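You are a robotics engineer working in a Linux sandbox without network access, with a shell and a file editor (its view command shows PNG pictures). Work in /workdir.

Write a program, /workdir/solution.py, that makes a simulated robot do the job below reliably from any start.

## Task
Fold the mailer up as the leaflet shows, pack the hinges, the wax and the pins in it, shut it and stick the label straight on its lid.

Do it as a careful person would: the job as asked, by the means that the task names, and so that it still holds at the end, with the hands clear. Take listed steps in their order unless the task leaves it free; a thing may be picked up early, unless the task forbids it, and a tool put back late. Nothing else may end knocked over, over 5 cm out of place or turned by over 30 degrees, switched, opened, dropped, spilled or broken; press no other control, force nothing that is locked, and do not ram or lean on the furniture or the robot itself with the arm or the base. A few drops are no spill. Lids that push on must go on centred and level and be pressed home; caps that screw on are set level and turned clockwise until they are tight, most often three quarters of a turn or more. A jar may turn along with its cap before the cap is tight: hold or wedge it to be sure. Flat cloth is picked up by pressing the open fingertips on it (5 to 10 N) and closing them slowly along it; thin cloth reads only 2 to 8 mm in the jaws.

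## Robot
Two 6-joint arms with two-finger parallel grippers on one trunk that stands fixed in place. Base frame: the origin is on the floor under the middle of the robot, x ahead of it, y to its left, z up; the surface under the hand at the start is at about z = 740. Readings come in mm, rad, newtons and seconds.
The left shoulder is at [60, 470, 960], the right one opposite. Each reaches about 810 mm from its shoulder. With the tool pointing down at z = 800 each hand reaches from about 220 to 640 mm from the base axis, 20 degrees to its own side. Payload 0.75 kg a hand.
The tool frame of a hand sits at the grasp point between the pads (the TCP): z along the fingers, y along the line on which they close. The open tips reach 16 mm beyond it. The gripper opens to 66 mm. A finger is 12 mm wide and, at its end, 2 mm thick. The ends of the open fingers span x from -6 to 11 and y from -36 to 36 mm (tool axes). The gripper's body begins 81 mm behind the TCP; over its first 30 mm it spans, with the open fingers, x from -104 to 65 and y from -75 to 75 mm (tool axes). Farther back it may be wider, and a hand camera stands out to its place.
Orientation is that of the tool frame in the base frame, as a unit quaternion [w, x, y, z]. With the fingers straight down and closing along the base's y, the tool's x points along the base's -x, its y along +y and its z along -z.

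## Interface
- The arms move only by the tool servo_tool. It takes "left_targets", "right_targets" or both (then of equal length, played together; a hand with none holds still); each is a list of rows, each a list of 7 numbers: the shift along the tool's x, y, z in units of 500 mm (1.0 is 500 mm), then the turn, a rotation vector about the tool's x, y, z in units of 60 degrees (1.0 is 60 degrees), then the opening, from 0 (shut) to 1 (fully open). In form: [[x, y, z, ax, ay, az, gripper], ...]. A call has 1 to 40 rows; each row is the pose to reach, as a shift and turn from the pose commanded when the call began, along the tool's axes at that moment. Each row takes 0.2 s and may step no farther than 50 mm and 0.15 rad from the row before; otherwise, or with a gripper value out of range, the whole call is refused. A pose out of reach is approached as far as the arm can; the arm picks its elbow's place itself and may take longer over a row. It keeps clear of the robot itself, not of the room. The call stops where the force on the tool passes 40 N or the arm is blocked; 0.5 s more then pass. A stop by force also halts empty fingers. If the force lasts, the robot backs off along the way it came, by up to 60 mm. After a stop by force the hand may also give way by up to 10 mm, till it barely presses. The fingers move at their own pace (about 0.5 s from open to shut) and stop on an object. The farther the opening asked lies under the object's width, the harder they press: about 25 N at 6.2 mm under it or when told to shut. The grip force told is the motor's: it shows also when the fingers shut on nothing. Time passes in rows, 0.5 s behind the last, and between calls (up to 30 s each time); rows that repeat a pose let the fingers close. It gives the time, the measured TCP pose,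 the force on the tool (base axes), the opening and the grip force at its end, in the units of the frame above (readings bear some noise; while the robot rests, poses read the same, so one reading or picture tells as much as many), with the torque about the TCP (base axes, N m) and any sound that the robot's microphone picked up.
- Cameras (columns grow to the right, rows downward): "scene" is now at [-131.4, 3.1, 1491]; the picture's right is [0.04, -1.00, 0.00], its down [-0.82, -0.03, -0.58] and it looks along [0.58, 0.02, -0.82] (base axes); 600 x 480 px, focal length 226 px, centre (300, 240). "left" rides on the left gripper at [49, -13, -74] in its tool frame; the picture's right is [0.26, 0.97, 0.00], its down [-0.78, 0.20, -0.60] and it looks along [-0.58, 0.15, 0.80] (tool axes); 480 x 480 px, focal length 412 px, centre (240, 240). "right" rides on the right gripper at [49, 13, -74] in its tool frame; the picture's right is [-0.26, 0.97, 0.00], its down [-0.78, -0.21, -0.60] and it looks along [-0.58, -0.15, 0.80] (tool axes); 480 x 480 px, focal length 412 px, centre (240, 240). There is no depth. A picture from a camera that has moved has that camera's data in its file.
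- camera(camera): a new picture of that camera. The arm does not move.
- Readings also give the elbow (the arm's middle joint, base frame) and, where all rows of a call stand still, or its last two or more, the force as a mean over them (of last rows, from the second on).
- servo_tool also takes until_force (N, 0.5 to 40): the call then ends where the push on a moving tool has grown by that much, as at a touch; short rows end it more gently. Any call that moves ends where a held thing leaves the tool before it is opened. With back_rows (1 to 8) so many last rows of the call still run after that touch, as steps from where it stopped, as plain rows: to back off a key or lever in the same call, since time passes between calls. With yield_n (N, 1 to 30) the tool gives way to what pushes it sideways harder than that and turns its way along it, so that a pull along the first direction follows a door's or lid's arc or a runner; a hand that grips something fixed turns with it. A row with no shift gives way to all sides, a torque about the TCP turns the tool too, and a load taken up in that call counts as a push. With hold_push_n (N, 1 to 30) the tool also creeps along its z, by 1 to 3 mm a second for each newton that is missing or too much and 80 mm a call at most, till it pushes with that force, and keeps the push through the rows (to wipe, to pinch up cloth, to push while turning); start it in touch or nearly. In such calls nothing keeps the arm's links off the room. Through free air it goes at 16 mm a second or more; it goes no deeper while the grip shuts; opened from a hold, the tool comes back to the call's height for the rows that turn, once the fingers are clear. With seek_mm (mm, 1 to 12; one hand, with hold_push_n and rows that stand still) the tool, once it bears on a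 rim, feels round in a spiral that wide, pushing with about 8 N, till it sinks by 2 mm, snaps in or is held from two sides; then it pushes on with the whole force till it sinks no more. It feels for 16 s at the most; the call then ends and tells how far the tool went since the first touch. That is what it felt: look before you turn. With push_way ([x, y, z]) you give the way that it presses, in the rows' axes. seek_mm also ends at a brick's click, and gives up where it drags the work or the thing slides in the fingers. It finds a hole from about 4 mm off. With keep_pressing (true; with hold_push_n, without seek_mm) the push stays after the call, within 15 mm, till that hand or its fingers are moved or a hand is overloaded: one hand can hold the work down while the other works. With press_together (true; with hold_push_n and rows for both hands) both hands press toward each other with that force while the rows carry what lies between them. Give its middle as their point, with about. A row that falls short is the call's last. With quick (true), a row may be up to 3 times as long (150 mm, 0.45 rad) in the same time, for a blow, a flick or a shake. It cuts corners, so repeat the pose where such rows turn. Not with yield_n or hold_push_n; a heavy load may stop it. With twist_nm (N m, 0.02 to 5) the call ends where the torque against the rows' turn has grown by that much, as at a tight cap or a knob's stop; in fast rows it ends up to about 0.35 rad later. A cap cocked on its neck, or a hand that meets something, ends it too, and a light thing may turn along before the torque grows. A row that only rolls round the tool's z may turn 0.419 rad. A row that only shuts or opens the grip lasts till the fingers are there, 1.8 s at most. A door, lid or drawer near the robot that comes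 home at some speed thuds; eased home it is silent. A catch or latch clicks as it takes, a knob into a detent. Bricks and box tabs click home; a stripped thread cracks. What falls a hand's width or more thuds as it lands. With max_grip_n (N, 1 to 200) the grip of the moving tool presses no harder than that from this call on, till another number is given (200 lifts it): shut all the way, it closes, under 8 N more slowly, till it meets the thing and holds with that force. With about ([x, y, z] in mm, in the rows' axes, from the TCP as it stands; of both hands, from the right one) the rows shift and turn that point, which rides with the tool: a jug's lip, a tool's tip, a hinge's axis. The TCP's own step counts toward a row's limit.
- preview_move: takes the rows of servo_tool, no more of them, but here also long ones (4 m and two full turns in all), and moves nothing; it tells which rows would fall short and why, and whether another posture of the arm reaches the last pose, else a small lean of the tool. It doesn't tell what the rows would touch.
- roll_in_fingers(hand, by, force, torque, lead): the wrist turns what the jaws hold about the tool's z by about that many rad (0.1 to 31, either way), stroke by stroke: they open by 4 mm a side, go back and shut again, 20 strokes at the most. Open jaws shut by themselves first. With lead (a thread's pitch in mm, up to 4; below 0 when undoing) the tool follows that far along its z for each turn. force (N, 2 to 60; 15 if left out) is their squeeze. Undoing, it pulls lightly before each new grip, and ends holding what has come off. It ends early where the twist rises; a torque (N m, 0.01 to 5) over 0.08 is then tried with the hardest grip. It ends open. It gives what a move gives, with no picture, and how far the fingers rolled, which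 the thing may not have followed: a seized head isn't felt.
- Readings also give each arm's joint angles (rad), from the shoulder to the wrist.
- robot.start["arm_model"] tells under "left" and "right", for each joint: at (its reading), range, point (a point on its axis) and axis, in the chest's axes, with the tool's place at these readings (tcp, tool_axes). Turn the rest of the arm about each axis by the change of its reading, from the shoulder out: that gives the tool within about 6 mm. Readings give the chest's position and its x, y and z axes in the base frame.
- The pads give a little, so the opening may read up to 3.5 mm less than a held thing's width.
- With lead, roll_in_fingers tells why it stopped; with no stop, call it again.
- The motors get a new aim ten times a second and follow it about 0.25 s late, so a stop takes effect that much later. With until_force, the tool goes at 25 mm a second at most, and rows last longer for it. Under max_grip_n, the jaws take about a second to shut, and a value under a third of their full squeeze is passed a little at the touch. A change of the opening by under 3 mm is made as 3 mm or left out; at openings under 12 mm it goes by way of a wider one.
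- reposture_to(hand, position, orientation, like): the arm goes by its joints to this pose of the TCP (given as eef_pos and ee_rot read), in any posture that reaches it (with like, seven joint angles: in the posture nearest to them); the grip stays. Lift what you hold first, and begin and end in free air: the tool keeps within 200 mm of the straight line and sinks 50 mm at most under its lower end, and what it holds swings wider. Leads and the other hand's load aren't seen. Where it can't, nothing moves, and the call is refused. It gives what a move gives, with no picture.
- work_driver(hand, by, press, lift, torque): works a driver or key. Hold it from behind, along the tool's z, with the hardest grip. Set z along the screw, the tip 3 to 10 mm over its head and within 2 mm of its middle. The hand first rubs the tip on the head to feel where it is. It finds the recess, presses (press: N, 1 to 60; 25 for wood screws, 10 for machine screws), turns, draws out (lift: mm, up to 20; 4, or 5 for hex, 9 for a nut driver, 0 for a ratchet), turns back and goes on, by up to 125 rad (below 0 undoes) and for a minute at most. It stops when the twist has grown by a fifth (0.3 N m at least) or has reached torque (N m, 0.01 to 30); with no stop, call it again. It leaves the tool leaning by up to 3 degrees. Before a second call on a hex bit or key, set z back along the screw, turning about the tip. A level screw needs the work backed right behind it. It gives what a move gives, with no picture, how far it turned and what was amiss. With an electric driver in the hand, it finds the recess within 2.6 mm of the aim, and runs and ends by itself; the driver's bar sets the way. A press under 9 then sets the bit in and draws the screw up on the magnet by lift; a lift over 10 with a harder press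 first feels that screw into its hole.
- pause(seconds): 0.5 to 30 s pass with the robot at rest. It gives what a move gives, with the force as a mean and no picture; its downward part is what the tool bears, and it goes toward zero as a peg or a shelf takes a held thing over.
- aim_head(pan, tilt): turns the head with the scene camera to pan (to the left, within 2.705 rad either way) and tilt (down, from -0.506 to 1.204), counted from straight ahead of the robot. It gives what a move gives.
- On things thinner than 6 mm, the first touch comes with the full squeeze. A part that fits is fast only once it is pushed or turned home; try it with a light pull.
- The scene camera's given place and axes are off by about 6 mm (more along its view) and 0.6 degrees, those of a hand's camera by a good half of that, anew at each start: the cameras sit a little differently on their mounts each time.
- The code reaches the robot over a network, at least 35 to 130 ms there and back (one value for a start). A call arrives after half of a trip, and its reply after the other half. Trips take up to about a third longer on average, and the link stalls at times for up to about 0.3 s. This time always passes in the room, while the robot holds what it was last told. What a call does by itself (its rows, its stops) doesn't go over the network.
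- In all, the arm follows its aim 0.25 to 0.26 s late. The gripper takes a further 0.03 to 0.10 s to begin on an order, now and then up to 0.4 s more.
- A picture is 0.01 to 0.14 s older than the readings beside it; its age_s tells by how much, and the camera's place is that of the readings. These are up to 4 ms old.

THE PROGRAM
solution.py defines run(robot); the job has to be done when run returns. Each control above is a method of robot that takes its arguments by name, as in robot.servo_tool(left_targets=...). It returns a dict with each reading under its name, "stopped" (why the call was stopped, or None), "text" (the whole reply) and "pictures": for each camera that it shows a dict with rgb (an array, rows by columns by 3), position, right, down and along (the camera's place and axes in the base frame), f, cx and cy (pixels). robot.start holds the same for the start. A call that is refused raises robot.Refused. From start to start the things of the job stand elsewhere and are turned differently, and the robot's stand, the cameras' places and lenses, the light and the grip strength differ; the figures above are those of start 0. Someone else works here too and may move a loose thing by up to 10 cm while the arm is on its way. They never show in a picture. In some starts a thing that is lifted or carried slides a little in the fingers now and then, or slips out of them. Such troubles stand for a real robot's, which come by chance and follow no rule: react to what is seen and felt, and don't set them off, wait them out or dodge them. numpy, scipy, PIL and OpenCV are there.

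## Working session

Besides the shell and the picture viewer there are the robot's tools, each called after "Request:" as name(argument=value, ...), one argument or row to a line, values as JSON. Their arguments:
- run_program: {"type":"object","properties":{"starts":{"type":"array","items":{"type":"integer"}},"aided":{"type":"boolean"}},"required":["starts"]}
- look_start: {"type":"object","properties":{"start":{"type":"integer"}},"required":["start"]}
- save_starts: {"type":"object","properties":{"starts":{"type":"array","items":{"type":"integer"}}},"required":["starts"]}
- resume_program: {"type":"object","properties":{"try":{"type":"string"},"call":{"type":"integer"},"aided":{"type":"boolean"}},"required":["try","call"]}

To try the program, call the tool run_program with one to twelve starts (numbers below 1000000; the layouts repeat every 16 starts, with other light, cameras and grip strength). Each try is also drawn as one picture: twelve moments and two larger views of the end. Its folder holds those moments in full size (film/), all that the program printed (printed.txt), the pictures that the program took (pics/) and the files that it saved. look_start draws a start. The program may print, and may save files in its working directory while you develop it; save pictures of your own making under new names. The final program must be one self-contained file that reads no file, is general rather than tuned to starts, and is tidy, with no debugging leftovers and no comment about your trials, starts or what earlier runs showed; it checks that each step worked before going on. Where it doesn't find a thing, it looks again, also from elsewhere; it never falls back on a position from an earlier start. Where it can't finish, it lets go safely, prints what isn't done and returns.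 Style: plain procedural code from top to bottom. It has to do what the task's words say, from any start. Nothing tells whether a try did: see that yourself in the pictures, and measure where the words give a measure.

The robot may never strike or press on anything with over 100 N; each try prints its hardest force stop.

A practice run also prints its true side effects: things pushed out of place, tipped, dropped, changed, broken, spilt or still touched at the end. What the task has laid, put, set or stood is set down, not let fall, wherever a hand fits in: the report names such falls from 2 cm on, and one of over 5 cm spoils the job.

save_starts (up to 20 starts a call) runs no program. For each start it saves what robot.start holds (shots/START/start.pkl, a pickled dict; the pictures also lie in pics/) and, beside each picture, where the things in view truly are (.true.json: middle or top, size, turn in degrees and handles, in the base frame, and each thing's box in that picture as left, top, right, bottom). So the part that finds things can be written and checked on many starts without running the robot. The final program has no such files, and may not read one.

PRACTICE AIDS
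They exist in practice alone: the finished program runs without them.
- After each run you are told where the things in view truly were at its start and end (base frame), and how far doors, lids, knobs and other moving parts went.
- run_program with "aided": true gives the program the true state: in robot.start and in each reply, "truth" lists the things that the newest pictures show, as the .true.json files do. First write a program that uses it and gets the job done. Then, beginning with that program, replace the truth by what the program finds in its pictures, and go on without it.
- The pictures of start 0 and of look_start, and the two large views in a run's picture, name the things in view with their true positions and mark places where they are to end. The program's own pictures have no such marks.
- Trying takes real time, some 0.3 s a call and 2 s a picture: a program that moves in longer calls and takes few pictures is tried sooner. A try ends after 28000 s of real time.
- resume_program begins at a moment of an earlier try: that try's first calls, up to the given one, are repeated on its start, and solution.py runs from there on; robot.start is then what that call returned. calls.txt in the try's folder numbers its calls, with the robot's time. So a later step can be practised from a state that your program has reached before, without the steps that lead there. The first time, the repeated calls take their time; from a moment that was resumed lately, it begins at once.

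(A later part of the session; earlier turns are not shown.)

```bash
cd /workdir; cat dev/p3_model.py dev/p5_plan.py
```

```text
# Panels of the blank: parent, a point of the crease (u, v), the way away from the crease, and the panel's length.
PANELS = {'front': ('floor', (0, -54), (0, -1), 55), 'back': ('floor', (0, 54), (0, 1), 55),
          'lid': ('back', (0, 109), (0, 1), 104.5), 'tuck': ('lid', (0, 213.5), (0, 1), 48.5)}
for end, sign in (('-', -1), ('+', 1)):
    PANELS.update({'front ear' + end: ('front', (95 * sign, -75), (sign, 0), 48), 'back ear' + end: ('back', (95 * sign, 75), (sign, 0), 48),
                   'outer' + end: ('floor', (98 * sign, 0), (sign, 0), 55), 'top' + end: ('outer' + end, (153 * sign, 0), (sign, 0), 7),
                   'inner' + end: ('top' + end, (160 * sign, 0), (sign, 0), 52), 'wing' + end: ('lid', (87 * sign, 173), (sign, 0), 46)})


def placed(panel, box=None):
    """Turn and shift that take a panel's points from the flat layout (u, v, w over the card's middle) to the room."""
    box = S['box'] if box is None else box
    if panel == 'floor':
        return rot_z(box['yaw']), np.array([box['x'], box['y'], TABLE + 1.5])
    parent, point, way, _ = PANELS[panel]
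    R, p = placed(parent, box)
    fold, point = expm(np.radians(box[panel]) * np.array([way[1], -way[0], 0])), np.array([*point, 0.0])
    return R @ fold, p + R @ (point - fold @ point)


def spot(panel, u, v, w=0.0, box=None):
    R, p = placed(panel, box)
    return p + R @ [u, v, w]


def crease(panel, along=0.0, box=None):
    """A point of the crease, the way out over the unfolded panel, the parent's normal and the axis of folding."""
    parent, point, way, _ = PANELS[panel]
    R, p = placed(parent, box)
    out, axis = R @ [*way, 0.0], R @ [way[1], -way[0], 0.0]
    return p + R @ [*point, 0.0] + along * axis, out, R[:, 2], axis


def both_halves(half):
    return half + [(-u, v) for u, v in half[::-1] if u]


SHAPES = {'floor': both_halves([(98, -54), (98, 54)]), 'front': both_halves([(0, -97), (8, -100), (12, -109), (95, -109), (95, -54)]),
          'back': both_halves([(95, 54), (95, 109)]), 'lid': both_halves([(87, 109), (87, 213.5)]),
          'tuck': both_halves([(83, 213.5), (83, 240), (80, 251), (72, 259), (61, 262)])}
for end, sign in (('-', -1), ('+', 1)):
    EAR = [(95, 56), (143, 58), (143, 90), (120, 104), (95, 106)]
    for name, shape in (('back ear', EAR), ('front ear', [(u, -v) for u, v in EAR]), ('outer', [(98, -54), (153, -54), (153, 54), (98, 54)]),
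                        ('top', [(153, -51), (160, -51), (160, 51), (153, 51)]),
                        ('inner', [(160, -51), (212, -48), (212, -39), (214, -38), (214, -18), (212, -17), (212, 17), (214, 18), (214, 38), (212, 39), (212, 48), (160, 51)]),
                        ('wing', [(87, 110), (100, 114), (112, 124), (124, 140), (133, 156), (133, 191), (87, 206)])):
        SHAPES[name + end] = [(u * sign, v) for u, v in shape]


def rim_points(shape, step=4.0):
    """Points along the longer edges of a shape, and the edges' directions there."""
    points, ways = [], []
    for a, b in zip(np.array(shape, float), np.roll(shape, -1, 0)):
        length = np.linalg.norm(b - a)
        for t in np.linspace(2.5, length - 2.5, int(length / step)) if length > 8 else []:
            points.append([*(a + (b - a) * t / length), 0])
            ways.append([*((b - a) / length), 0])
    return np.array(points), np.array(ways)


RIMS = {panel: rim_points(shape) for panel, shape in SHAPES.items()}
RIM_OWNER = np.concatenate([[panel] * len(RIMS[panel][0]) for panel in RIMS])


def rims(box):
    """All rim points of the mailer in the room, with their edges' directions and their panels' normals."""
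    poses = {panel: placed(panel, box) for panel in RIMS}
    return (np.vstack([RIMS[k][0] @ R.T + p for k, (R, p) in poses.items()]), np.vstack([RIMS[k][1] @ R.T for k, (R, p) in poses.items()]),
            np.vstack([np.tile(R[:, 2], (len(RIMS[k][0]), 1)) for k, (R, p) in poses.items()]))


def at_origin(box):
    return dict(box, x=0.0, y=0.0, yaw=0.0)


def lean(azimuth, elevation, roll, tilt=0.0):
    """The tool with its body toward an azimuth, at an elevation; roll 0 has the camera on top; tilt tips it toward the mailer's front."""
    back, e = rot_z(np.radians(azimuth))[:, 0], np.radians(elevation)
    return turn([1, 0, 0], tilt) @ frame(-np.cos(e) * back - np.sin(e) * UP, np.cos(e) * UP - np.sin(e) * back) @ rot_z(np.radians(roll))


def room(points, box=None):
    """Way points given in the mailer's frame (from the middle of its floor's card), as way points of the room."""
    M, origin = placed('floor', box)
    return [(origin + M @ p, M @ R, grip, M @ push, tool_point) for p, R, grip, push, tool_point in points]


def height_at(points, heights):
    column, row = np.moveaxis(np.round(cells(points)).astype(int), -1, 0)
    return heights[np.clip(row, 0, heights.shape[0] - 1), np.clip(column, 0, heights.shape[1] - 1)]


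def strain(h, p, R, load=0.0, heights=True):
    """For runs of poses (along the last axis): how near they come to the arm's limits. Under 1 they are in easy reach and clear of things."""
    q = ik(h, p, R) - S['cal'][h][:6]
    wrist = p - 200 * R[..., 2] - shoulder(h)
    over = [(np.hypot(wrist[..., 0], wrist[..., 1]) - 500) / (80 + 0.25 * np.minimum(wrist[..., 2] + 15, 0)), (np.linalg.norm(wrist, axis=-1) - 530) / 60,
            (q[..., 2] - 2.3) / 0.5, (np.abs(q[..., 3]) - 1.5) / 1.2, (q[..., 4] - 1.6) / 0.45, (0.8 - q[..., 4]) / 0.55, (np.abs(q[..., 5]) - 2.2) / 0.65]
    over.append(load * np.abs(np.cross(wrist, R[..., 2])[..., 2]) / np.hypot(wrist[..., 0], wrist[..., 1]) / 8)
    body = p[..., None, :] + np.vstack([BODY, TIP]) @ R.swapaxes(-1, -2)
    things = height_at(body, S['bulk'])
    things = things * (heights | (things > 40))
    hits = ((things > 0) & (body[..., 2] < TABLE + 1.1 * things + 6)) | ((body[..., 0] < 200) & (body[..., 2] < 858))
    off_table = (body[..., -1, 2] < TABLE + 6) & (height_at(body[..., -1, :], S['table']) == 0)
    worst = np.maximum(np.max(over, 0), 9 * (hits.any(-1) | off_table)).max(-1)
    return np.maximum(worst, 9 * (np.abs(np.diff(q, axis=-2)) > 2.5).any((-1, -2)))


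def strain_at(h, points, places):
    """The strain of way points in the mailer's frame, with the mailer at each of the places (x, y, yaw)."""
    M, origin = rot_z(places[:, 2])[:, None], np.c_[places[:, :2], np.full(len(places), TABLE + 1.5)][:, None]
    p, R = np.array([point[0] for point in points]), np.array([point[1] for point in points])
    return strain(h, origin + (M @ p[..., None])[..., 0], M @ R, np.array([20.0 * (point[3][2] < -15) for point in points]))


def here():
    return np.array([[S['box'][k] for k in ('x', 'y', 'yaw')]])


def other(h):
    return HANDS[h == 'left']


def best_ways(job, places):
    """A job lists, for the working hand and then for the helping one, the ways it could go. Gives, for each working hand, the strains of all ways."""
    barred, job = (other(job[-1]), job[:-1]) if job[-1] in HANDS else (None, job)
    wrists = [np.mean([p - 200 * R[:, 2] for way in ways for p, R, *_ in way], 0) for ways in job]
    apart = (rot_z(places[:, 2]) @ (wrists[0] - wrists[-1]))[:, 1]
    return {h: [np.array([strain_at(hand, way, places) for way in ways]) + 9 * ((apart * SIDE[h] < -90) | (h == barred)) for hand, ways in zip((h, other(h)), job)] for h in HANDS}


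def job_strain(job, places):
    """A tuple lists jobs of which any one will do."""
    if isinstance(job, tuple):
        return np.min([job_strain(variant, places) for variant in job], 0)
    return np.min([np.max([part.min(0) for part in parts], 0) for parts in best_ways(job, places).values()], 0)


def choose(job):
    """The working hand and the easiest way for each hand, with the mailer where it is."""
    job = min(job, key=lambda variant: job_strain(variant, here())[0]) if isinstance(job, tuple) else job
    table = best_ways(job, here())
    h = min(HANDS, key=lambda hand: max(part.min() for part in table[hand]))
    return [h] + [ways[part.argmin()] for ways, part in zip(job, table[h])]


GRID = np.stack(np.meshgrid(np.arange(245, 530, 15.0), np.arange(-105, 316, 15.0), np.radians(np.arange(-180, 180, 7.5)), indexing='ij'), -1)


def gap(a, b):
    """How far two places of the mailer are apart, in steps of the grid."""
    return np.hypot(np.linalg.norm((a - b)[..., :2], axis=-1) / 15, wrap((a - b)[..., 2]) / np.radians(7.5))


def crowding(places):
    """For the mailer at each place: 0 where it is free, 1 where it would nudge a small box, more where it may not go."""
    points = np.vstack([rims(at_origin(S['box']))[0][::5], [(u, v, TABLE) for u in (-104, 104) for v in (-60, 60)]])
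    points = points @ rot_z(places[:, 2]).swapaxes(1, 2) + np.c_[places[:, :2], np.zeros(len(places))][:, None]
    things = height_at(points, S['heights'])
    things = np.where(points[..., 2] < TABLE + things + 8, things, 0).max(1)
    on_table = height_at(points[:, -4:], S['table']).all(1)
    return np.where((things > 40) | (points[..., 0] < np.where(points[..., 2] > TABLE + 60, 210, 140)).any(1) | ~on_table, 100, things > 0)


def route(jobs, later, also):
    """A way over the table to a place where one of the jobs and all in also can be done with ease; more jobs and the later ones are a gain."""
    places, shape = GRID.reshape(-1, 3), GRID.shape[:3]
    toll = 1 + 12 * crowding(places).reshape(shape)
    grips = {spin: np.zeros(shape) for spin in (False, True)}
    for kind, _, strains in slide_holds(GRID[toll < 100]):
        for spin in grips:
            grips[spin][toll < 100] += np.clip((0.9 - strains) / 0.3, 0, 1) * (kind != 'fingers' or not spin)
    cost = np.where(gap(GRID, here()[0]) < 1.1, 0, np.inf)
    steps = [step for step in np.ndindex(3, 3, 3) if step != (1, 1, 1)]
    prices = [(toll + 0.6 / (grips[k != 1] + 0.01)) * np.linalg.norm([i - 1, j - 1, k - 1]) for i, j, k in steps]
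    for _ in range(70):
        padded = np.pad(np.pad(cost, ((1, 1), (1, 1), (0, 0)), constant_values=np.inf), ((0, 0), (0, 0), (1, 1)), 'wrap')
        options = [padded[i:, j:, k:][:shape[0], :shape[1], :shape[2]] + price for (i, j, k), price in zip(steps, prices)]
        cost = np.minimum(cost, np.min(options, 0))
    came = np.argmin(options, 0)
    open_places = np.flatnonzero((toll.ravel() < 100) & (cost.ravel() < 2500))
    strains = np.array([job_strain(job, places[open_places]) for job in jobs])
    open_places, strains = open_places[strains.min(0) < 0.93], strains[:, strains.min(0) < 0.93]
    if not len(open_places):
        raise Failed('there is no free place on the table for the next step')
    worst = np.max([strains.min(0)] + [np.minimum(job_strain(job, places[open_places]), 2) for job in also], 0)
    score, going = cost.ravel()[open_places] * 0.5 + 10 * (toll.ravel()[open_places] > 1) + 40 * worst ** 2 + 100 * (worst > 0.93) - 14 * (strains < 0.75).sum(0), 1
    for job in later:
        going = np.minimum(going, np.clip((0.95 - job_strain(job, places[open_places])) / 0.25, 0, 1))
        score -= 12 * going
    node, path = np.array(np.unravel_index(open_places[score.argmin()], cost.shape)), []
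    while not path or cost[last] > 0:
        last = tuple(node)
        path.insert(0, GRID[last])
        node = (node + steps[came[last]] - 1) % cost.shape
```

```bash
cd /workdir; cat dev/p6_jobs.py
```

```text
AZIMUTH = {'front': -90, 'tuck': 90, '-': 180, '+': 0}
ROLLS = (90, -90)


def pad(R, toward, width=66.0):
    """The tip of the finger that lies toward a direction."""
    return np.array([2.0, np.sign(R[:, 1] @ toward) * width / 2, 16.0])


def polar(radius, degrees, across=0.0):
    z = (radius + 1j * across) * np.exp(1j * np.radians(degrees))
    return np.array([z.real, z.imag])


def by_crease(panel, along):
    """A function that gives the point so far out and up from a crease that lies flat, in the mailer's frame."""
    _, point, way, _ = PANELS[panel]
    start = np.array([point[0] + along * abs(way[1]), point[1] + along * abs(way[0]), 0.0])
    return lambda out, up: start + out * np.array([*way, 0.0]) + up * UP


def pinch_ways(panel):
    """One fingertip on the card inside the crease, the other beyond the flap's edge; then the hand tips over."""
    azimuth, ways = AZIMUTH.get(panel, AZIMUTH.get(panel[-1])), []
    for along in {'front': (-70, -30, 30, 70), 'tuck': (-45, 0, 45)}.get(panel, (-5,)):
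        foot = by_crease(panel, along)(PANELS[panel][3] - 61.5, 1.5)
        for roll in ROLLS:
            poses = [lean(azimuth, elevation, roll) for elevation in (87, 107, 125)]
            if S['box']['back'] < 45 or poses[0][1, 0] > 0:
                ways.append([at(foot, R, pad(poses[0], -rot_z(np.radians(azimuth))[:, 0]), push=-20 * UP) for R in poses])
    return ways


def scoop(point, edge, depth):
    """The fingertip comes down beside a lifted edge and slips under it."""
    return [(point(out, up), point(-force, 0) - point(0, 0)) for out, up, force in ((edge + 14, 10, 0), (edge + 4, 3, 0), (edge - depth, 3, 0.7))]


def by_lower_finger(place, push, R, width):
    return at(place, R, pad(R, -UP, width), width / 66, push)


def behind(point, lengths, angles, force):
    """The place at the back of the last of a chain of panels, and a push square to that panel."""
    place = sum(polar(length, angle) for length, angle in zip(lengths, angles)) + polar(0, angles[-1], -3.5)
    return point(*place), point(*polar(0, angles[-1], force)) - point(0, 0)


def front_ways(u):
    point, (edge, height) = by_crease('front', u), polar(55, S['box']['front'])
    path = scoop(point, edge, np.clip(0.8 * height - 2, 7, 16))
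    path += [behind(point, [r], [a], 4) for r, a in ((40, 34), (41, 50), (43, 70), (43, 95), (43, 120), (44, 137), (45, 148))]
    return [[by_lower_finger(*stage, lean(azimuth, 46, roll), 44) for stage in path] for roll in ROLLS for azimuth in (-90, -110, -70)]


def back_ways():
    """One stroke raises wall and lid by the tuck flap; a second one goes in under the lid and folds the wall itself."""
    point, (edge, height) = by_crease('back', 0), sum(map(polar, (55, 104.5, 48.5), np.cumsum([S['box'][k] for k in ('back', 'lid', 'tuck')])))
    first = scoop(point, edge, np.clip(0.8 * height - 2, 7, 22))
    first += [behind(point, (55, 104.5, reach), angles, 1) for reach, *angles in ((35, 5, 9, 34), (32, 13, 22, 51), (29, 29, 43, 76), (28, 49, 65, 98), (28, 69, 88, 122), (28, 88, 108, 142))]
    round_lid = [(point(*place), np.zeros(3)) for place in (polar(188, 85), polar(192, 55), (160, 70), (125, 26), (60, 26))]
    second = round_lid[3:] + [behind(point, [r], [a], force) for r, a, force in ((40, 60, 2), (44, 90, 5), (46, 110, 5), (46, 128, 6), (47, 140, 8), (47, 150, 9))]
    return [[by_lower_finger(*stage, lean(azimuth, elevation, roll), width) for path, elevation, width in ((first, 45, 44), (round_lid[:3], 38, 44), (second, 38, 0)) for stage in path]
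            for roll in ROLLS for azimuth in (90, 70, 110)]


def hold_ways(spots, width=0.0, height=1.5):
    """Fingertips on the card at (u, v), with the hand at an azimuth and elevation, in one of some rolls."""
    ways = []
    for u, v, azimuth, elevation, rolls in spots:
        for roll in rolls:
            R = lean(azimuth, elevation, roll)
            lowest = np.array([8.0 if R[2, 0] < -0.05 else -4.0 if R[2, 0] > 0.05 else 2.0, -2 * np.sign(np.round(R[2, 1], 1)), 16.0])
            ways.append([at([u, v, height], R, lowest, width / 66)])
    return ways


def middle_job():
    """The blank lies where the right hand gets well over it."""
    return [hold_ways([(0, 50, azimuth, 66, (0,)) for azimuth in range(0, 360, 30)], 0, 40), 'right']


def back_job():
    low, high = (hold_ways([(0, -38, azimuth, elevation, ROLLS) for azimuth in (-90, -75, -105)]) for elevation in (52, 72))
    return [back_ways(), [a + b for a, b in zip(low, high)]]


def front_job():
    return tuple([front_ways(45 * s), hold_ways([(-62 * s, 21, 90 + 105 * s, 65, [-90 * s]), (-62 * s, 16, 90 + 90 * s, 74, [-90 * s])])] for s in (1, -1))


def ear_ways(ear):
    """The shut fingertips come in from the side behind an ear, and sweep it round over the floor."""
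    sign, fore, now = 1 if ear[-1] == '+' else -1, 1 if ear.startswith('back') else -1, S['box'][ear]
    path = [(85, now - 12, 0), (39, now - 28, 0)] + [(37 - angle / 50, angle, 1.7) for angle in np.linspace(now + 5, 152, 7)]
    ways = []
    for roll in (90 * sign, 180, -90 * sign)[:3 if fore > 0 else 2]:
        ways.append([])
        for radius, angle, force in path:
            (out, inward), push = polar(radius, angle, -5), polar(0, angle, force)
            swing = np.interp(angle, (0, 152), (-10, 18))
            ways[-1].append(at([sign * (95 + out), fore * (54 - inward), 20], lean(90 - sign * (90 + fore * swing), 43, roll), grip=0, push=[sign * push[0], -fore * push[1], 0]))
    return ways


def side_holds(end):
    sign = 1 if end == '+' else -1
    return hold_ways([(-sign * 40, v, 90 + sign * (90 + swing), 77, (0, -90 * sign)) for v, swing in ((-10, 0), (-5, 25))])


def ear_job(ear):
    return [ear_ways(ear), side_holds(ear[-1])]


def square_ways():
    """The open fingertips on the top edges of the two ears of one end."""
    return [[at([95 * sign, 0, 50], lean(azimuth, elevation, roll), grip=1)] for sign in (-1, 1) for azimuth, elevation in ((0, 90), (0, 76), (180, 76)) for roll in (0, 180)]


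def roll_ways(end):
    """The shut fingertips lift the side and roll it over the ears, till the finger's sloping face lies across its ridge."""
    point, top, inner = by_crease('outer' + end, 24), S['box']['top' + end], S['box']['inner' + end]
    # Angles of outer wall, top and inner wall; the fingertip's reach up the inner wall and its push; the hand's elevation.
    stages = [(5, top + 5, inner + 10, 42, 1, 48), (14, top + 12, inner + 19, 38, 1, 48), (32, top + 12, inner + 20, 31, 1, 46), (56, top + 8, inner + 14, 24, 1, 42),
              (75, 8, 28, 18, 1.5, 38), (88, 12, 34, 15, 2, 35), (90, 25, 45, 15, 4, 32), (90, 42, 52, 15, 6, 30)]
    path = [(*place, 48) for place in scoop(point, 62 + polar(52, top + inner)[0], 8)]
    path += [(*behind(point, (55, 7, stage[3]), np.cumsum(stage[:3]), stage[4]), stage[5]) for stage in stages]
    path.append((point(-20, 58), point(-4, -13) - point(0, 0), 30))
    return [[at(p, lean(AZIMUTH[end], elevation, roll), grip=0, push=push) for p, push, elevation in path] for roll in ROLLS]


def squeeze_ways(end):
    """The helping hand first holds the floor. Then its lower finger pushes the inner wall down, and the upper one hooks over the ridge."""
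    sign, point = 1 if end == '+' else -1, by_crease('outer' + end, -24)
    # The lower fingertip's place, the opening, and the push outward and upward.
    stages = [((-75, 72), 0, (0, 0)), ((-85, 60), 66, (0, 0)), ((-48, 58), 66, (0, 0)), ((-46, 40), 66, (0, -0.5)), ((-37, 27), 66, (1.5, -1.5)),
              ((-28, 22), 42, (1, -3)), ((-8.5, 21), 28, (0, -5))]
    R = lean(90 + sign * 90, 54, -90 * sign)
    path = [at(point(*place), R, pad(R, -UP, width), width / 66, point(*push) - point(0, 0)) for place, width, push in stages]
    return [hold_ways([(-sign * 32, -14, 90 + sign * 90, 74, [-90 * sign])])[0] + path]


def roll_job(end):
    return [roll_ways(end), squeeze_ways(end)]


def on_card(panel, u, v, w=0.0, **angles):
    """A point of a panel in the mailer's frame, and the panel's axes, with some panels at other angles than now."""
    M, p = placed(panel, dict(at_origin(S['box']), **angles))
    return p + M @ [u, v, w] - UP * (TABLE + 1.5), M


def wing_ways(end):
    """The jaws take a wing by its upper corner and turn it about its crease. Then they go round wing and lid and squeeze the fold shut."""
    sign, wing, box, ways = 1 if end == '+' else -1, 'wing' + end, S['box'], []
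    # The front fingertip out from the crease, up the blank and off the lid; the opening.
    squeeze = [(40, 234, 31, 50), (36, 178, 31, 50), (16, 178, 29, 42), (0, 178, 28, 32), (-11, 178, 26, 29), (-19, 178, 22, 24), (-24, 178, 16, 16)]
    for first_pitch in (0, 25):
        for finger in (1, -1):
            ways.append([])
            for t in np.linspace(0, 1, 7):
                p, M = on_card(wing, sign * 120, 178, lid=box['lid'] + t * (-38 - box['lid']), **{wing: box[wing] + t * (120 - box[wing])})
                pitch = np.radians(first_pitch + t * (24 - first_pitch))
                z = -M @ [sign * np.sin(pitch), np.cos(pitch), 0]
                ways[-1].append(at(p, frame(z, np.cross(finger * M[:, 2], z)), grip=0))
            for out, v, w, width in squeeze:
                p, M = on_card('lid', sign * (87 + out), v, w, lid=-38)
                R = frame(-M[:, 1], np.cross(finger * M[:, 2], -M[:, 1]))
                ways[-1].append(at(p, R, pad(R, M[:, 2], width), width / 66))
    return ways


def wing_job(end):
    load = max([26] + [size[2] for _, size in S['items'].values()]) + 1
    return [wing_ways(end), hold_ways([(0, -12, -90, 60, [0]), (0, -10, -75, 64, [0]), (0, -10, -105, 64, [0])], 66, load)]


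def tuck_job():
    """The jaws take the tuck flap by its edge and turn it about its crease; then they carry the lid forward."""
    box, ways = S['box'], []
    stages = np.vstack([np.linspace((box['lid'], box['tuck']), (-38, 108), 7), np.linspace((-25, 95), (22, 52), 5)])
    for u, pitch in ((0, 0), (-25, -30), (25, 30)):
        for finger in (1, -1):
            ways.append([])
            for lid, tuck in stages:
                p, M = on_card('tuck', u, 242, lid=lid, tuck=tuck)
                z = -M @ [np.sin(np.radians(pitch)), np.cos(np.radians(pitch)), 0]
                ways[-1].append(at(p, frame(z, np.cross(finger * M[:, 2], z)), grip=0, push=-2 * UP))
    return [ways]


def cradle_ways():
    """One open finger stands behind the back wall; the hand rocks about it, so that the other finger brings the lid down."""
    heel, ways = np.array([0.0, 56.5, 43.0]), []
    for finger in (1, -1):
        for tilt in (0, -20, 20, -35, 35):
            ways.append([])
            for lid in (53, 60, 66, 72, 81, 90):
                line = on_card('lid', 0, 109, -2, lid=lid)[0] + np.arange(40, 70, 0.5)[:, None] * on_card('lid', 0, 0, lid=lid)[1][:, 1] - heel
                across = unit(line[np.abs(np.linalg.norm(line, axis=1) - 66).argmin()])
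                z = turn(across, tilt) @ np.cross([1, 0, 0], across)
                R = frame(z, np.cross(finger * across, z))
                ways[-1].append(at(heel, R, np.array([2 - 5 * np.sign(np.round(R[2, 0], 1)), -33.0 * finger, 16]), 1))
    return ways


def shut_job(lid=5, tuck=62):
    """The shut fingertips bear the lid down by its tuck flap. Once the other hand has the lid, they push the flap under it and behind the front wall."""
    lid = min(lid, 50)
    # Angles of lid and flap, the fingertips' place on the flap and off it, and the hand's elevation.
    stages = [(lid, tuck, 228, -24, 66 - lid / 3)] + [(a, tuck + (a - lid) / 8, 228, -3, 66 - a / 3) for a in np.linspace(lid, 50, 4)]
    stages += [(53, tuck, 244, -9, 44), (53, max(tuck, 85), 244, -2.5, 38)] + [(a, b, v, -2.5, 36) for a, b, v in ((53, 100, 244), (53, 115, 244), (60, 114, 243), (66, 112, 240), (71, 108, 238))]
    return [[[at(on_card('tuck', 0, v, w, lid=a, tuck=b)[0], lean(azimuth, elevation, roll), grip=0) for a, b, v, w, elevation in stages]
             for azimuth in (-90, -65, -115) for roll in (0, 90, -90, 180)], cradle_ways()]


def lid_press_ways():
    path = [(on_card('lid', 0, 198, w, lid=lid)[0], -force * UP) for lid, w, force in ((66, -25, 0), (70, -2, 1), (80, -2, 4), (90, -2, 8))]
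    return [[at(p, lean(azimuth, elevation, roll), grip=0, push=push) for p, push in path] for azimuth in (-90, -45, -135) for elevation in (75, 55) for roll in (0, 90, -90)]


def flap_grips(panel, u, v, pitches):
    """The jaws round the free edge of a standing panel."""
    grips = []
    for pitch in pitches:
        for finger in (1, -1):
            p, M = on_card(panel, u, v)
            z = -M @ [np.sin(np.radians(pitch)), np.sign(v) * np.cos(np.radians(pitch)), 0]
            grips.append(at(p, frame(z, np.cross(finger * M[:, 2], z)), grip=0))
    return grips


def pin_points(h, pin, places):
    """For the mailer at each place: the shut fingertips on a point of its card, with the hand leaning toward its shoulder."""
    tips = np.c_[places[:, :2], np.full(len(places), TABLE + 3)] + rot_z(places[:, 2]) @ [*pin, 0]
    R, tip = rot_z(np.arctan2(*(shoulder(h) - tips).T[1::-1])) @ lean(0, 70, 0), np.array([-4.0, 0, 16])
    return tips - R @ tip, R, 0, np.zeros(3), tip


def slide_holds(places):
    """The holds by which the mailer can be moved as it now is: their kind, each hand's way points at the places, and the strain there."""
    box, holds = S['box'], []
    if box['back'] < 20:
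        pins = [(u * sign, v) for sign in (-1, 1) for u, v in [(122, -28), (118, 78), (108, 172)] + [(118, -78)] * (box['front'] < 6)]
        points = {(h, pin): pin_points(h, pin, places) for h in HANDS for pin in pins}
        strains = {key: strain(key[0], p[:, None], R[:, None]) for key, (p, R, *_) in points.items()}
        for a in [('left', pin) for pin in pins]:
            for b in [('right', pin) for pin in pins if np.hypot(*np.subtract(pin, a[1])) > 195]:
                crossed = (110 - (points[a][0] - points[b][0])[:, 1]) / 100 + 0.9
                holds.append(('pins', {'left': points[a], 'right': points[b]}, np.max([strains[a], strains[b], crossed], 0)))
    if box['back'] < 20 or box['lid'] > 80:
        kind, ways = 'fingers', sum(hold_ways([(0, 0, -90, 85, (0, 90, 180, -90))], 66, 55 if box['lid'] > 80 else 1.5), [])
    else:
        kind, ways = 'jaws', [grip for u in (-32, 32) for grip in flap_grips('front', u, -90, (0, -25, 25))] * (box['front'] > 60 and box['lid'] < -10)
        ways += flap_grips('tuck', 0, 240, (0, -30, 30)) * (box['back'] + box['lid'] + box['tuck'] > 35 and not any(map(in_mailer, S['items'].values())))
    for p, R, *rest in ways:
        M = rot_z(places[:, 2])
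        points = (np.c_[places[:, :2], np.full(len(places), TABLE + 1.5)] + M @ p, M @ R, *rest)
        holds += [(kind, {h: points}, strain(h, points[0][:, None], points[1][:, None])) for h in S['trained']]
    return holds
```

```bash
cd /workdir; cat dev/p8_fold.py
```

```text
def with_push(point, push):
    return (*point[:3], np.asarray(push, float), point[4])


def with_grip(point, width):
    return (*point[:2], width / 66, *point[3:])


def shifted(point, shift):
    return (point[0] + shift, *point[1:])


def backed(point, distance):
    return shifted(point, -distance * point[1][:, 2])


def press_on(h, point, force=12):
    travel(h, shifted(point, 60 * UP), shifted(point, 10 * UP))
    settle(h)
    move(h, point, with_push(point, -force * UP), step=5)


def lift_off(*hands, height=90):
    """Takes the push off where the hands have got to, and lifts them."""
    poses = {h: true_fk(h, joints(h)) for h in hands}
    together({h: [at(p + lift * UP, R, np.zeros(3)) for lift in (4, height)] for h, (p, R) in poses.items()}, 20)


def plan_slide(path, failures):
    """The hold that takes the mailer farthest along the path, and each hand's way points. Holds that have failed count for less."""
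    best, turned = (0,), np.abs(wrap(path[:, 2] - path[0, 2])) > 0.15
    for number, (kind, hands, strains) in enumerate(slide_holds(path)):
        jumps = np.max([np.abs(np.diff(ik(h, p, R), axis=0, prepend=ik(h, p[:1], R[:1]))).max(1) for h, (p, R, *_) in hands.items()], 0)
        n = np.argmax(np.r_[(strains > 0.99) | (jumps > 2) | (turned & (kind == 'fingers')), True])
        ways = {h: [(p[k], R[k], *rest) for k in range(n)] for h, (p, R, *rest) in hands.items()}
        best = max(best, ((n - 1) * 0.3 ** failures.count(number), -strains[:n].max(initial=0) - (kind == 'fingers'), number, kind, ways), key=lambda option: option[:2])
    if best[0] <= 0:
        raise Failed('no hand can slide the mailer on')
    return best[2:]


def drag(ways):
    """Fingertips press on the card and pull it along."""
    for h in HANDS:
        press_on(h, ways[h][0]) if h in ways else park(h)
    pulls = {h: [with_push(b, 5.5 * (b[0] - a[0]) / max(np.linalg.norm(b[0] - a[0]), 8) - 12 * UP) for a, b in zip(way, way[1:])] for h, way in ways.items()}
    count = len(next(iter(pulls.values())))
    for k in range(0, count - 1, 4):
        together({h: pull[k:min(k + 4, count - 1)] for h, pull in pulls.items()})
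    follow({h: pull[-1:] for h, pull in pulls.items()}, 5)


def carry_along(h, points):
    """The jaws take a standing panel by its edge and draw the mailer along."""
    park(other(h))
    travel(h, with_grip(backed(points[0], 45), 44), with_grip(points[0], 44))
    settle(h)
    jaws(h, 0, 15)
    move(h, *points[1:], step=12)
    settle(h)
    jaws(h, 44)
    move(h, with_grip(backed(points[-1], 40), 44))


def slide(path, failures):
    """Slides the mailer along the path, as far as one hold will take it. Tells whether that was all the way."""
    path = np.vstack([here(), path[min(len(path) - 1, 1):]])
    number, kind, ways = plan_slide(path, failures)
    (h, points), bumped = next(iter(ways.items())), False
    try:
        carry_along(h, points) if kind == 'jaws' else drag(ways)
    except Bumped:
        bumped = True
    p, R = true_fk(h, joints(h))
    reached = np.argmin([np.linalg.norm(p - p1) + 100 * np.linalg.norm(logm(R.T @ R1)) for p1, R1, *_ in points]) if bumped else len(points) - 1
    S['box'].update(zip(('x', 'y', 'yaw'), path[reached]))
    back_out() if bumped else lift_off(*ways)
    locate()
    if gap(here()[0], path[len(points) - 1]) > 0.6 * gap(path[0], path[len(points) - 1]):
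        failures.append(number)
    return len(points) == len(path)


def bring(jobs, later=(), also=()):
    """Sees to it that the mailer lies where one of the jobs can be done, and those in also. Gives that job's number."""
    there, failures = True, []
    for slides in range(16):
        strains = [job_strain(job, here())[0] for job in jobs]
        if max([min(strains)] + [job_strain(job, here())[0] for job in also if slides < 8]) < (0.93 if there else 0.6):
            return int(np.argmin(strains))
        for h in HANDS:
            park(h)
        map_things(look('scene'))
        path = route(jobs, later, also)
        if len(path) < 3 and min(strains) < 0.93:
            return int(np.argmin(strains))
        there = slide(path, failures)
    raise Failed('the mailer could not be brought to a place for the next step')


def work(what, left, action, tries=4, needed=True):
    """Goes at a step, with a new look after each go, till nothing of it is left."""
    for _ in range(tries):
        parts = left()
        if not parts:
            return
        try:
            action(parts)
        except (Bumped, S['robot'].Refused):
            back_out()
        locate()
    if needed and left():
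        raise Failed(what)


def under(angle, *panels):
    return [panel for panel in panels if S['box'][panel] < angle]


def lying(*flaps):
    """Those of the flaps whose free edge lies too low for a fingertip to get under it."""
    heights = rims(S['box'])[0][:, 2] - TABLE
    return [flap for flap in flaps if heights[RIM_OWNER == flap].max() < 11]


def pinch_up(flaps):
    """Pinches a flat flap's edge against the card, and tips the hand so that the edge lifts and stays a little raised."""
    flap = flaps[bring([[pinch_ways(flap)] for flap in flaps], [back_job(), front_job()] if under(45, 'back') else [ear_job('back ear' + end) for end in '-+'])]
    h, way = choose([pinch_ways(flap)])
    (p, R0, _, _, tip), _, (_, R1, _, _, _) = room(way)
    foot, spin = p + R0 @ tip, logm(R0.T @ R1) / 38

    def tipped(degrees, width, grip, force=20):
        return at(foot, R0 @ expm(spin * degrees), tip * [1, width / 66, 1], grip / 66, -force * UP)

    park(other(h))
    travel(h, shifted(tipped(0, 66, 66, 0), 7 * UP))
    settle(h)
    move(h, tipped(0, 66, 66, 0), tipped(0, 66, 66, 6), step=4)
    jaws(h, 58, 25)
    foot = where(h, tip * [1, 58 / 66, 1]) * [1, 1, 0] + foot * UP
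    S['aim'][h] = joints(h)
    move(h, tipped(0, 58, 58, 6), tipped(0, 58, 58))
    S['trim'][h] = (S['aim'][h] - joints(h)) * [0, 0, 0, 1, 0, 0]
    jaws(h, 50, 10)
    w = S['reply'][h + '_gripper_width'] + 1.5
    move(h, *[tipped(a, w, w - 8) for a in (1, 2, 3, 4, 6, 9, 13, 17)], tipped(23, w - 1, w - 8), tipped(38, w - 2, w - 8, 16))
    held = S['reply'][h + '_gripper_force'] > 2.5
    wait(6 if held else 0.5)
    move(h, tipped(38, w - 2, w + 2, 6))
    S['trim'][h] = np.zeros(6)
    lift_off(h, height=60)
    S['box'][flap] = 18.0 * held


def lift_flaps(*flaps):
    work('a flap would not lift off the table', lambda: lying(*flaps), pinch_up, 3 + 2 * len(flaps))


def follow(ways, most):
    """Takes hands through their way points against springy loads: what a hand falls short, it makes up by pushing, up to a force."""
    extra, stages = {h: np.zeros(3) for h in ways}, list(zip(*ways.values()))
    for k, goals in enumerate(stages):
        for _ in range(5 if k == len(stages) - 1 else 2):
            together({h: [with_push(goal, goal[3] + extra[h])] for h, goal in zip(ways, goals)})
            worst = 0
            for h, (p, R, _, _, tip) in zip(ways, goals):
                short, J = p + R @ tip - where(h, tip), jacobian(h, S['aim'][h], tip)[:3]
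                short[2] *= short[2] > 0 or where(h, tip)[2] > TABLE + 10
                short -= np.clip(short, -1.2, 1.2)
                push = extra[h] + 800 * np.linalg.solve(J / STIFFNESS @ J.T, short)
                extra[h], worst = push * most / max(np.linalg.norm(push), most), max(worst, np.linalg.norm(short))
            if worst < (1.5 if k == len(stages) - 1 else 4):
                break


def stroke(h, points, most=5):
    follow({h: points}, most)


def take_up(job):
    """The other hand holds the mailer down, and the working hand goes to the beginning of its way."""
    h, way, holder = choose(job)
    points, holder = room(way), room(holder)
    park(h)
    press_on(other(h), holder[0], 15)
    travel(h, shifted(points[0], 15 * UP), points[0])
    settle(h)
    return h, points, holder


def draw_back(h, *points):
    move(h, *[with_push(point, (0, 0, 0)) for point in points], step=15)
    park(h)
    lift_off(other(h))


def fold_back(_):
    """Folds the back wall well past upright, since card springs back; the holding hand meanwhile bends the lid out of the way."""
    lift_flaps('tuck')
    bring([back_job()], also=[front_job()])
    raised = S['box']['back'] > 35
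    h, points, holder = take_up([[way[9 * raised:] for way in back_ways()], back_job()[1]])
    if not raised:
        stroke(h, points[1:9])
        wait(6)
    move(h, *points[-11:-6], step=12)
    stroke(h, points[-6:], 10)
    move(other(h), with_push(holder[1], -12 * UP), step=8)
    wait(8)
    draw_back(h, points[-4], points[-7], points[-8])
    S['box'].update({'back': 85.0, 'lid': -34.0})


def fold_front(_):
    lift_flaps('front')
    bring([front_job()])
    h, points, _ = take_up(front_job())
    stroke(h, points[1:], 10)
    wait(8)
    draw_back(h, points[7], points[5])
    S['box']['front'] = 85.0


def fold_ear(ears):
    ready = [ear for ear in ears if ear.startswith('back') or 'back ear' + ear[-1] not in ears]
    ear = ready[bring([ear_job(ear) for ear in ready], [ear_job(ear) for ear in ears if ear not in ready] + [[square_ways()], roll_job('-'), roll_job('+')])]
    h, points, _ = take_up(ear_job(ear))
    stroke(h, points[1:], 4)
    wait(8)
    draw_back(h, points[6], points[5], points[3])
    S['box'].update({ear: 88.0, ear.split()[0]: 79.0})


def square_up(_):
    """Draws the ears of one end together, which sets the front and back walls upright."""
    bring([[square_ways()]], [roll_job('-'), roll_job('+')])
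    h, way = choose([square_ways()])
    park(other(h))
    press_on(h, room(way)[0], 10)
    jaws(h, 36, 10)
    lift_off(h)
    S['box'].update(front=85.0, back=85.0)


def unrolled():
    return [end for end in '-+' if S['box']['outer' + end] < 78 or S['box']['top' + end] + S['box']['inner' + end] < 155]


def roll_side(ends):
    """One hand rolls the side over and pins it by its ridge; the other squeezes the inner wall upright; then the ridge is pressed till the tabs click."""
    lift_flaps(*['inner' + end for end in ends])
    end = ends[bring([roll_job(end) for end in ends], [pack_job()] * (len(ends) == 1))]
    h, points, helper = take_up(roll_job(end))
    g, ridge, inward, clicks = other(h), points[-1], -crease('outer' + end)[1], S['clicks']
    stroke(h, points[1:-1])
    move(h, ridge, step=9)
    lift_off(g, height=15)
    move(g, *helper[1:4], max_grip_n=15)
    settle(g)
    for point in helper[4:7]:
        move(g, point, step=9)
    move(h, with_push(shifted(ridge, 14 * UP), (0, 0, 0)), step=5)
    move(g, with_grip(helper[7], 18), step=5, max_grip_n=30)
    jaws(g, 0, 30)
    jaws(g, 15, 6)
    move(h, with_push(ridge, (0, 0, 0)), step=3)
    for force in range(8, 27, 2):
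        move(h, with_push(ridge, inward - force * UP), step=5)
        if S['clicks'] >= clicks + 2 or S['reply'][h + '_force'][2] > 31:
            break
    jaws(g, 50)
    lift_off(g, height=60)
    lift_off(h, height=40)
    park(g)
    if S['clicks'] > clicks:
        S['box'].update({panel + end: 89.0 for panel in ('outer', 'top', 'inner', 'front ear', 'back ear')}, front=88.0, back=88.0)
    else:
        S['box'].update({'outer' + end: 45.0, 'top' + end: 45.0, 'inner' + end: 45.0})


def turn_flap(h, points):
    """Takes a flap of the lid in the jaws, turns it through the way points and holds it there for a while."""
    travel(h, with_push(with_grip(backed(points[0], 50), 48), 0 * UP), with_push(with_grip(points[0], 48), 0 * UP))
    settle(h)
    jaws(h, 0, 20)
    stroke(h, points[1:])
    wait(3)


def fold_wing(wings):
    wing = wings[bring([wing_job(wing[-1]) for wing in wings], [tuck_job(), shut_job(), label_job()])]
    h, way, holder = choose(wing_job(wing[-1]))
    points = room(way)
    park(h)
    press_on(other(h), room(holder)[0])
    turn_flap(h, points[:7])
    move(h, points[5], points[4], step=12)
    jaws(h, 24)
    move(h, with_grip(backed(points[4], 55), 24), with_grip(points[7], 24), points[7], points[8], step=15)
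    settle(h)
    stroke(h, points[9:])
    wait(5)
    move(h, *points[12:8:-1], step=6)
    draw_back(h, points[8], points[7])
    S['box'][wing] = 87.0


def fold_tuck(_):
    """The last step at which the mailer can still be moved, so its place has to suit those that follow."""
    bring([tuck_job()], also=[shut_job(), label_job()] if S['box']['lid'] < -10 else [])
    h, way = choose(tuck_job())
    points = room(way)
    park(other(h))
    turn_flap(h, points[:7])
    stroke(h, points[7:])
    move(h, with_push(points[-1], 0 * UP))
    jaws(h, 30)
    move(h, with_push(with_grip(backed(points[-1], 55), 30), 0 * UP))
    S['box'].update(lid=2.0, tuck=60.0)


def tuck_in(_):
    """One hand holds the lid half shut while the other bends the flap under it; then the lid is rocked down with the flap behind the front wall."""
    h, way, cradle = choose(shut_job(S['box']['lid'], S['box']['tuck']))
    g, points, cradle = other(h), room(way), room(cradle)
    park(h)
    travel(g, backed(cradle[0], 110))
    travel(h, points[0])
    settle(h)
    stroke(h, points[1:5])
    move(g, backed(cradle[0], 12), step=12)
    settle(g)
    move(g, cradle[0], step=4)
    move(h, points[5], step=6)
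    follow({h: points[6:9], g: cradle[:1] * 3}, 14)
    follow({h: [with_push(point, S['push'][h]) for point in points[9:]], g: [with_push(point, S['push'][g]) for point in cradle[1:4]]}, 10)
    together({h: [with_push(backed(points[-1], 40), 0 * UP)], g: [with_push(cradle[3], S['push'][g] * UP)]})
    stroke(g, [with_push(point, S['push'][g]) for point in cradle[4:]], 10)
    move(g, backed(cradle[-1], 30))
    park(g)
    S['box'].update(lid=86.0, tuck=88.0)


def press_lid():
    h, way = choose([lid_press_ways()])
    points = room(way)
    park(other(h))
    travel(h, points[0])
    settle(h)
    stroke(h, points[1:], 12)
    lift_off(h)
    S['box'].update(lid=91.0, tuck=88.0)
```

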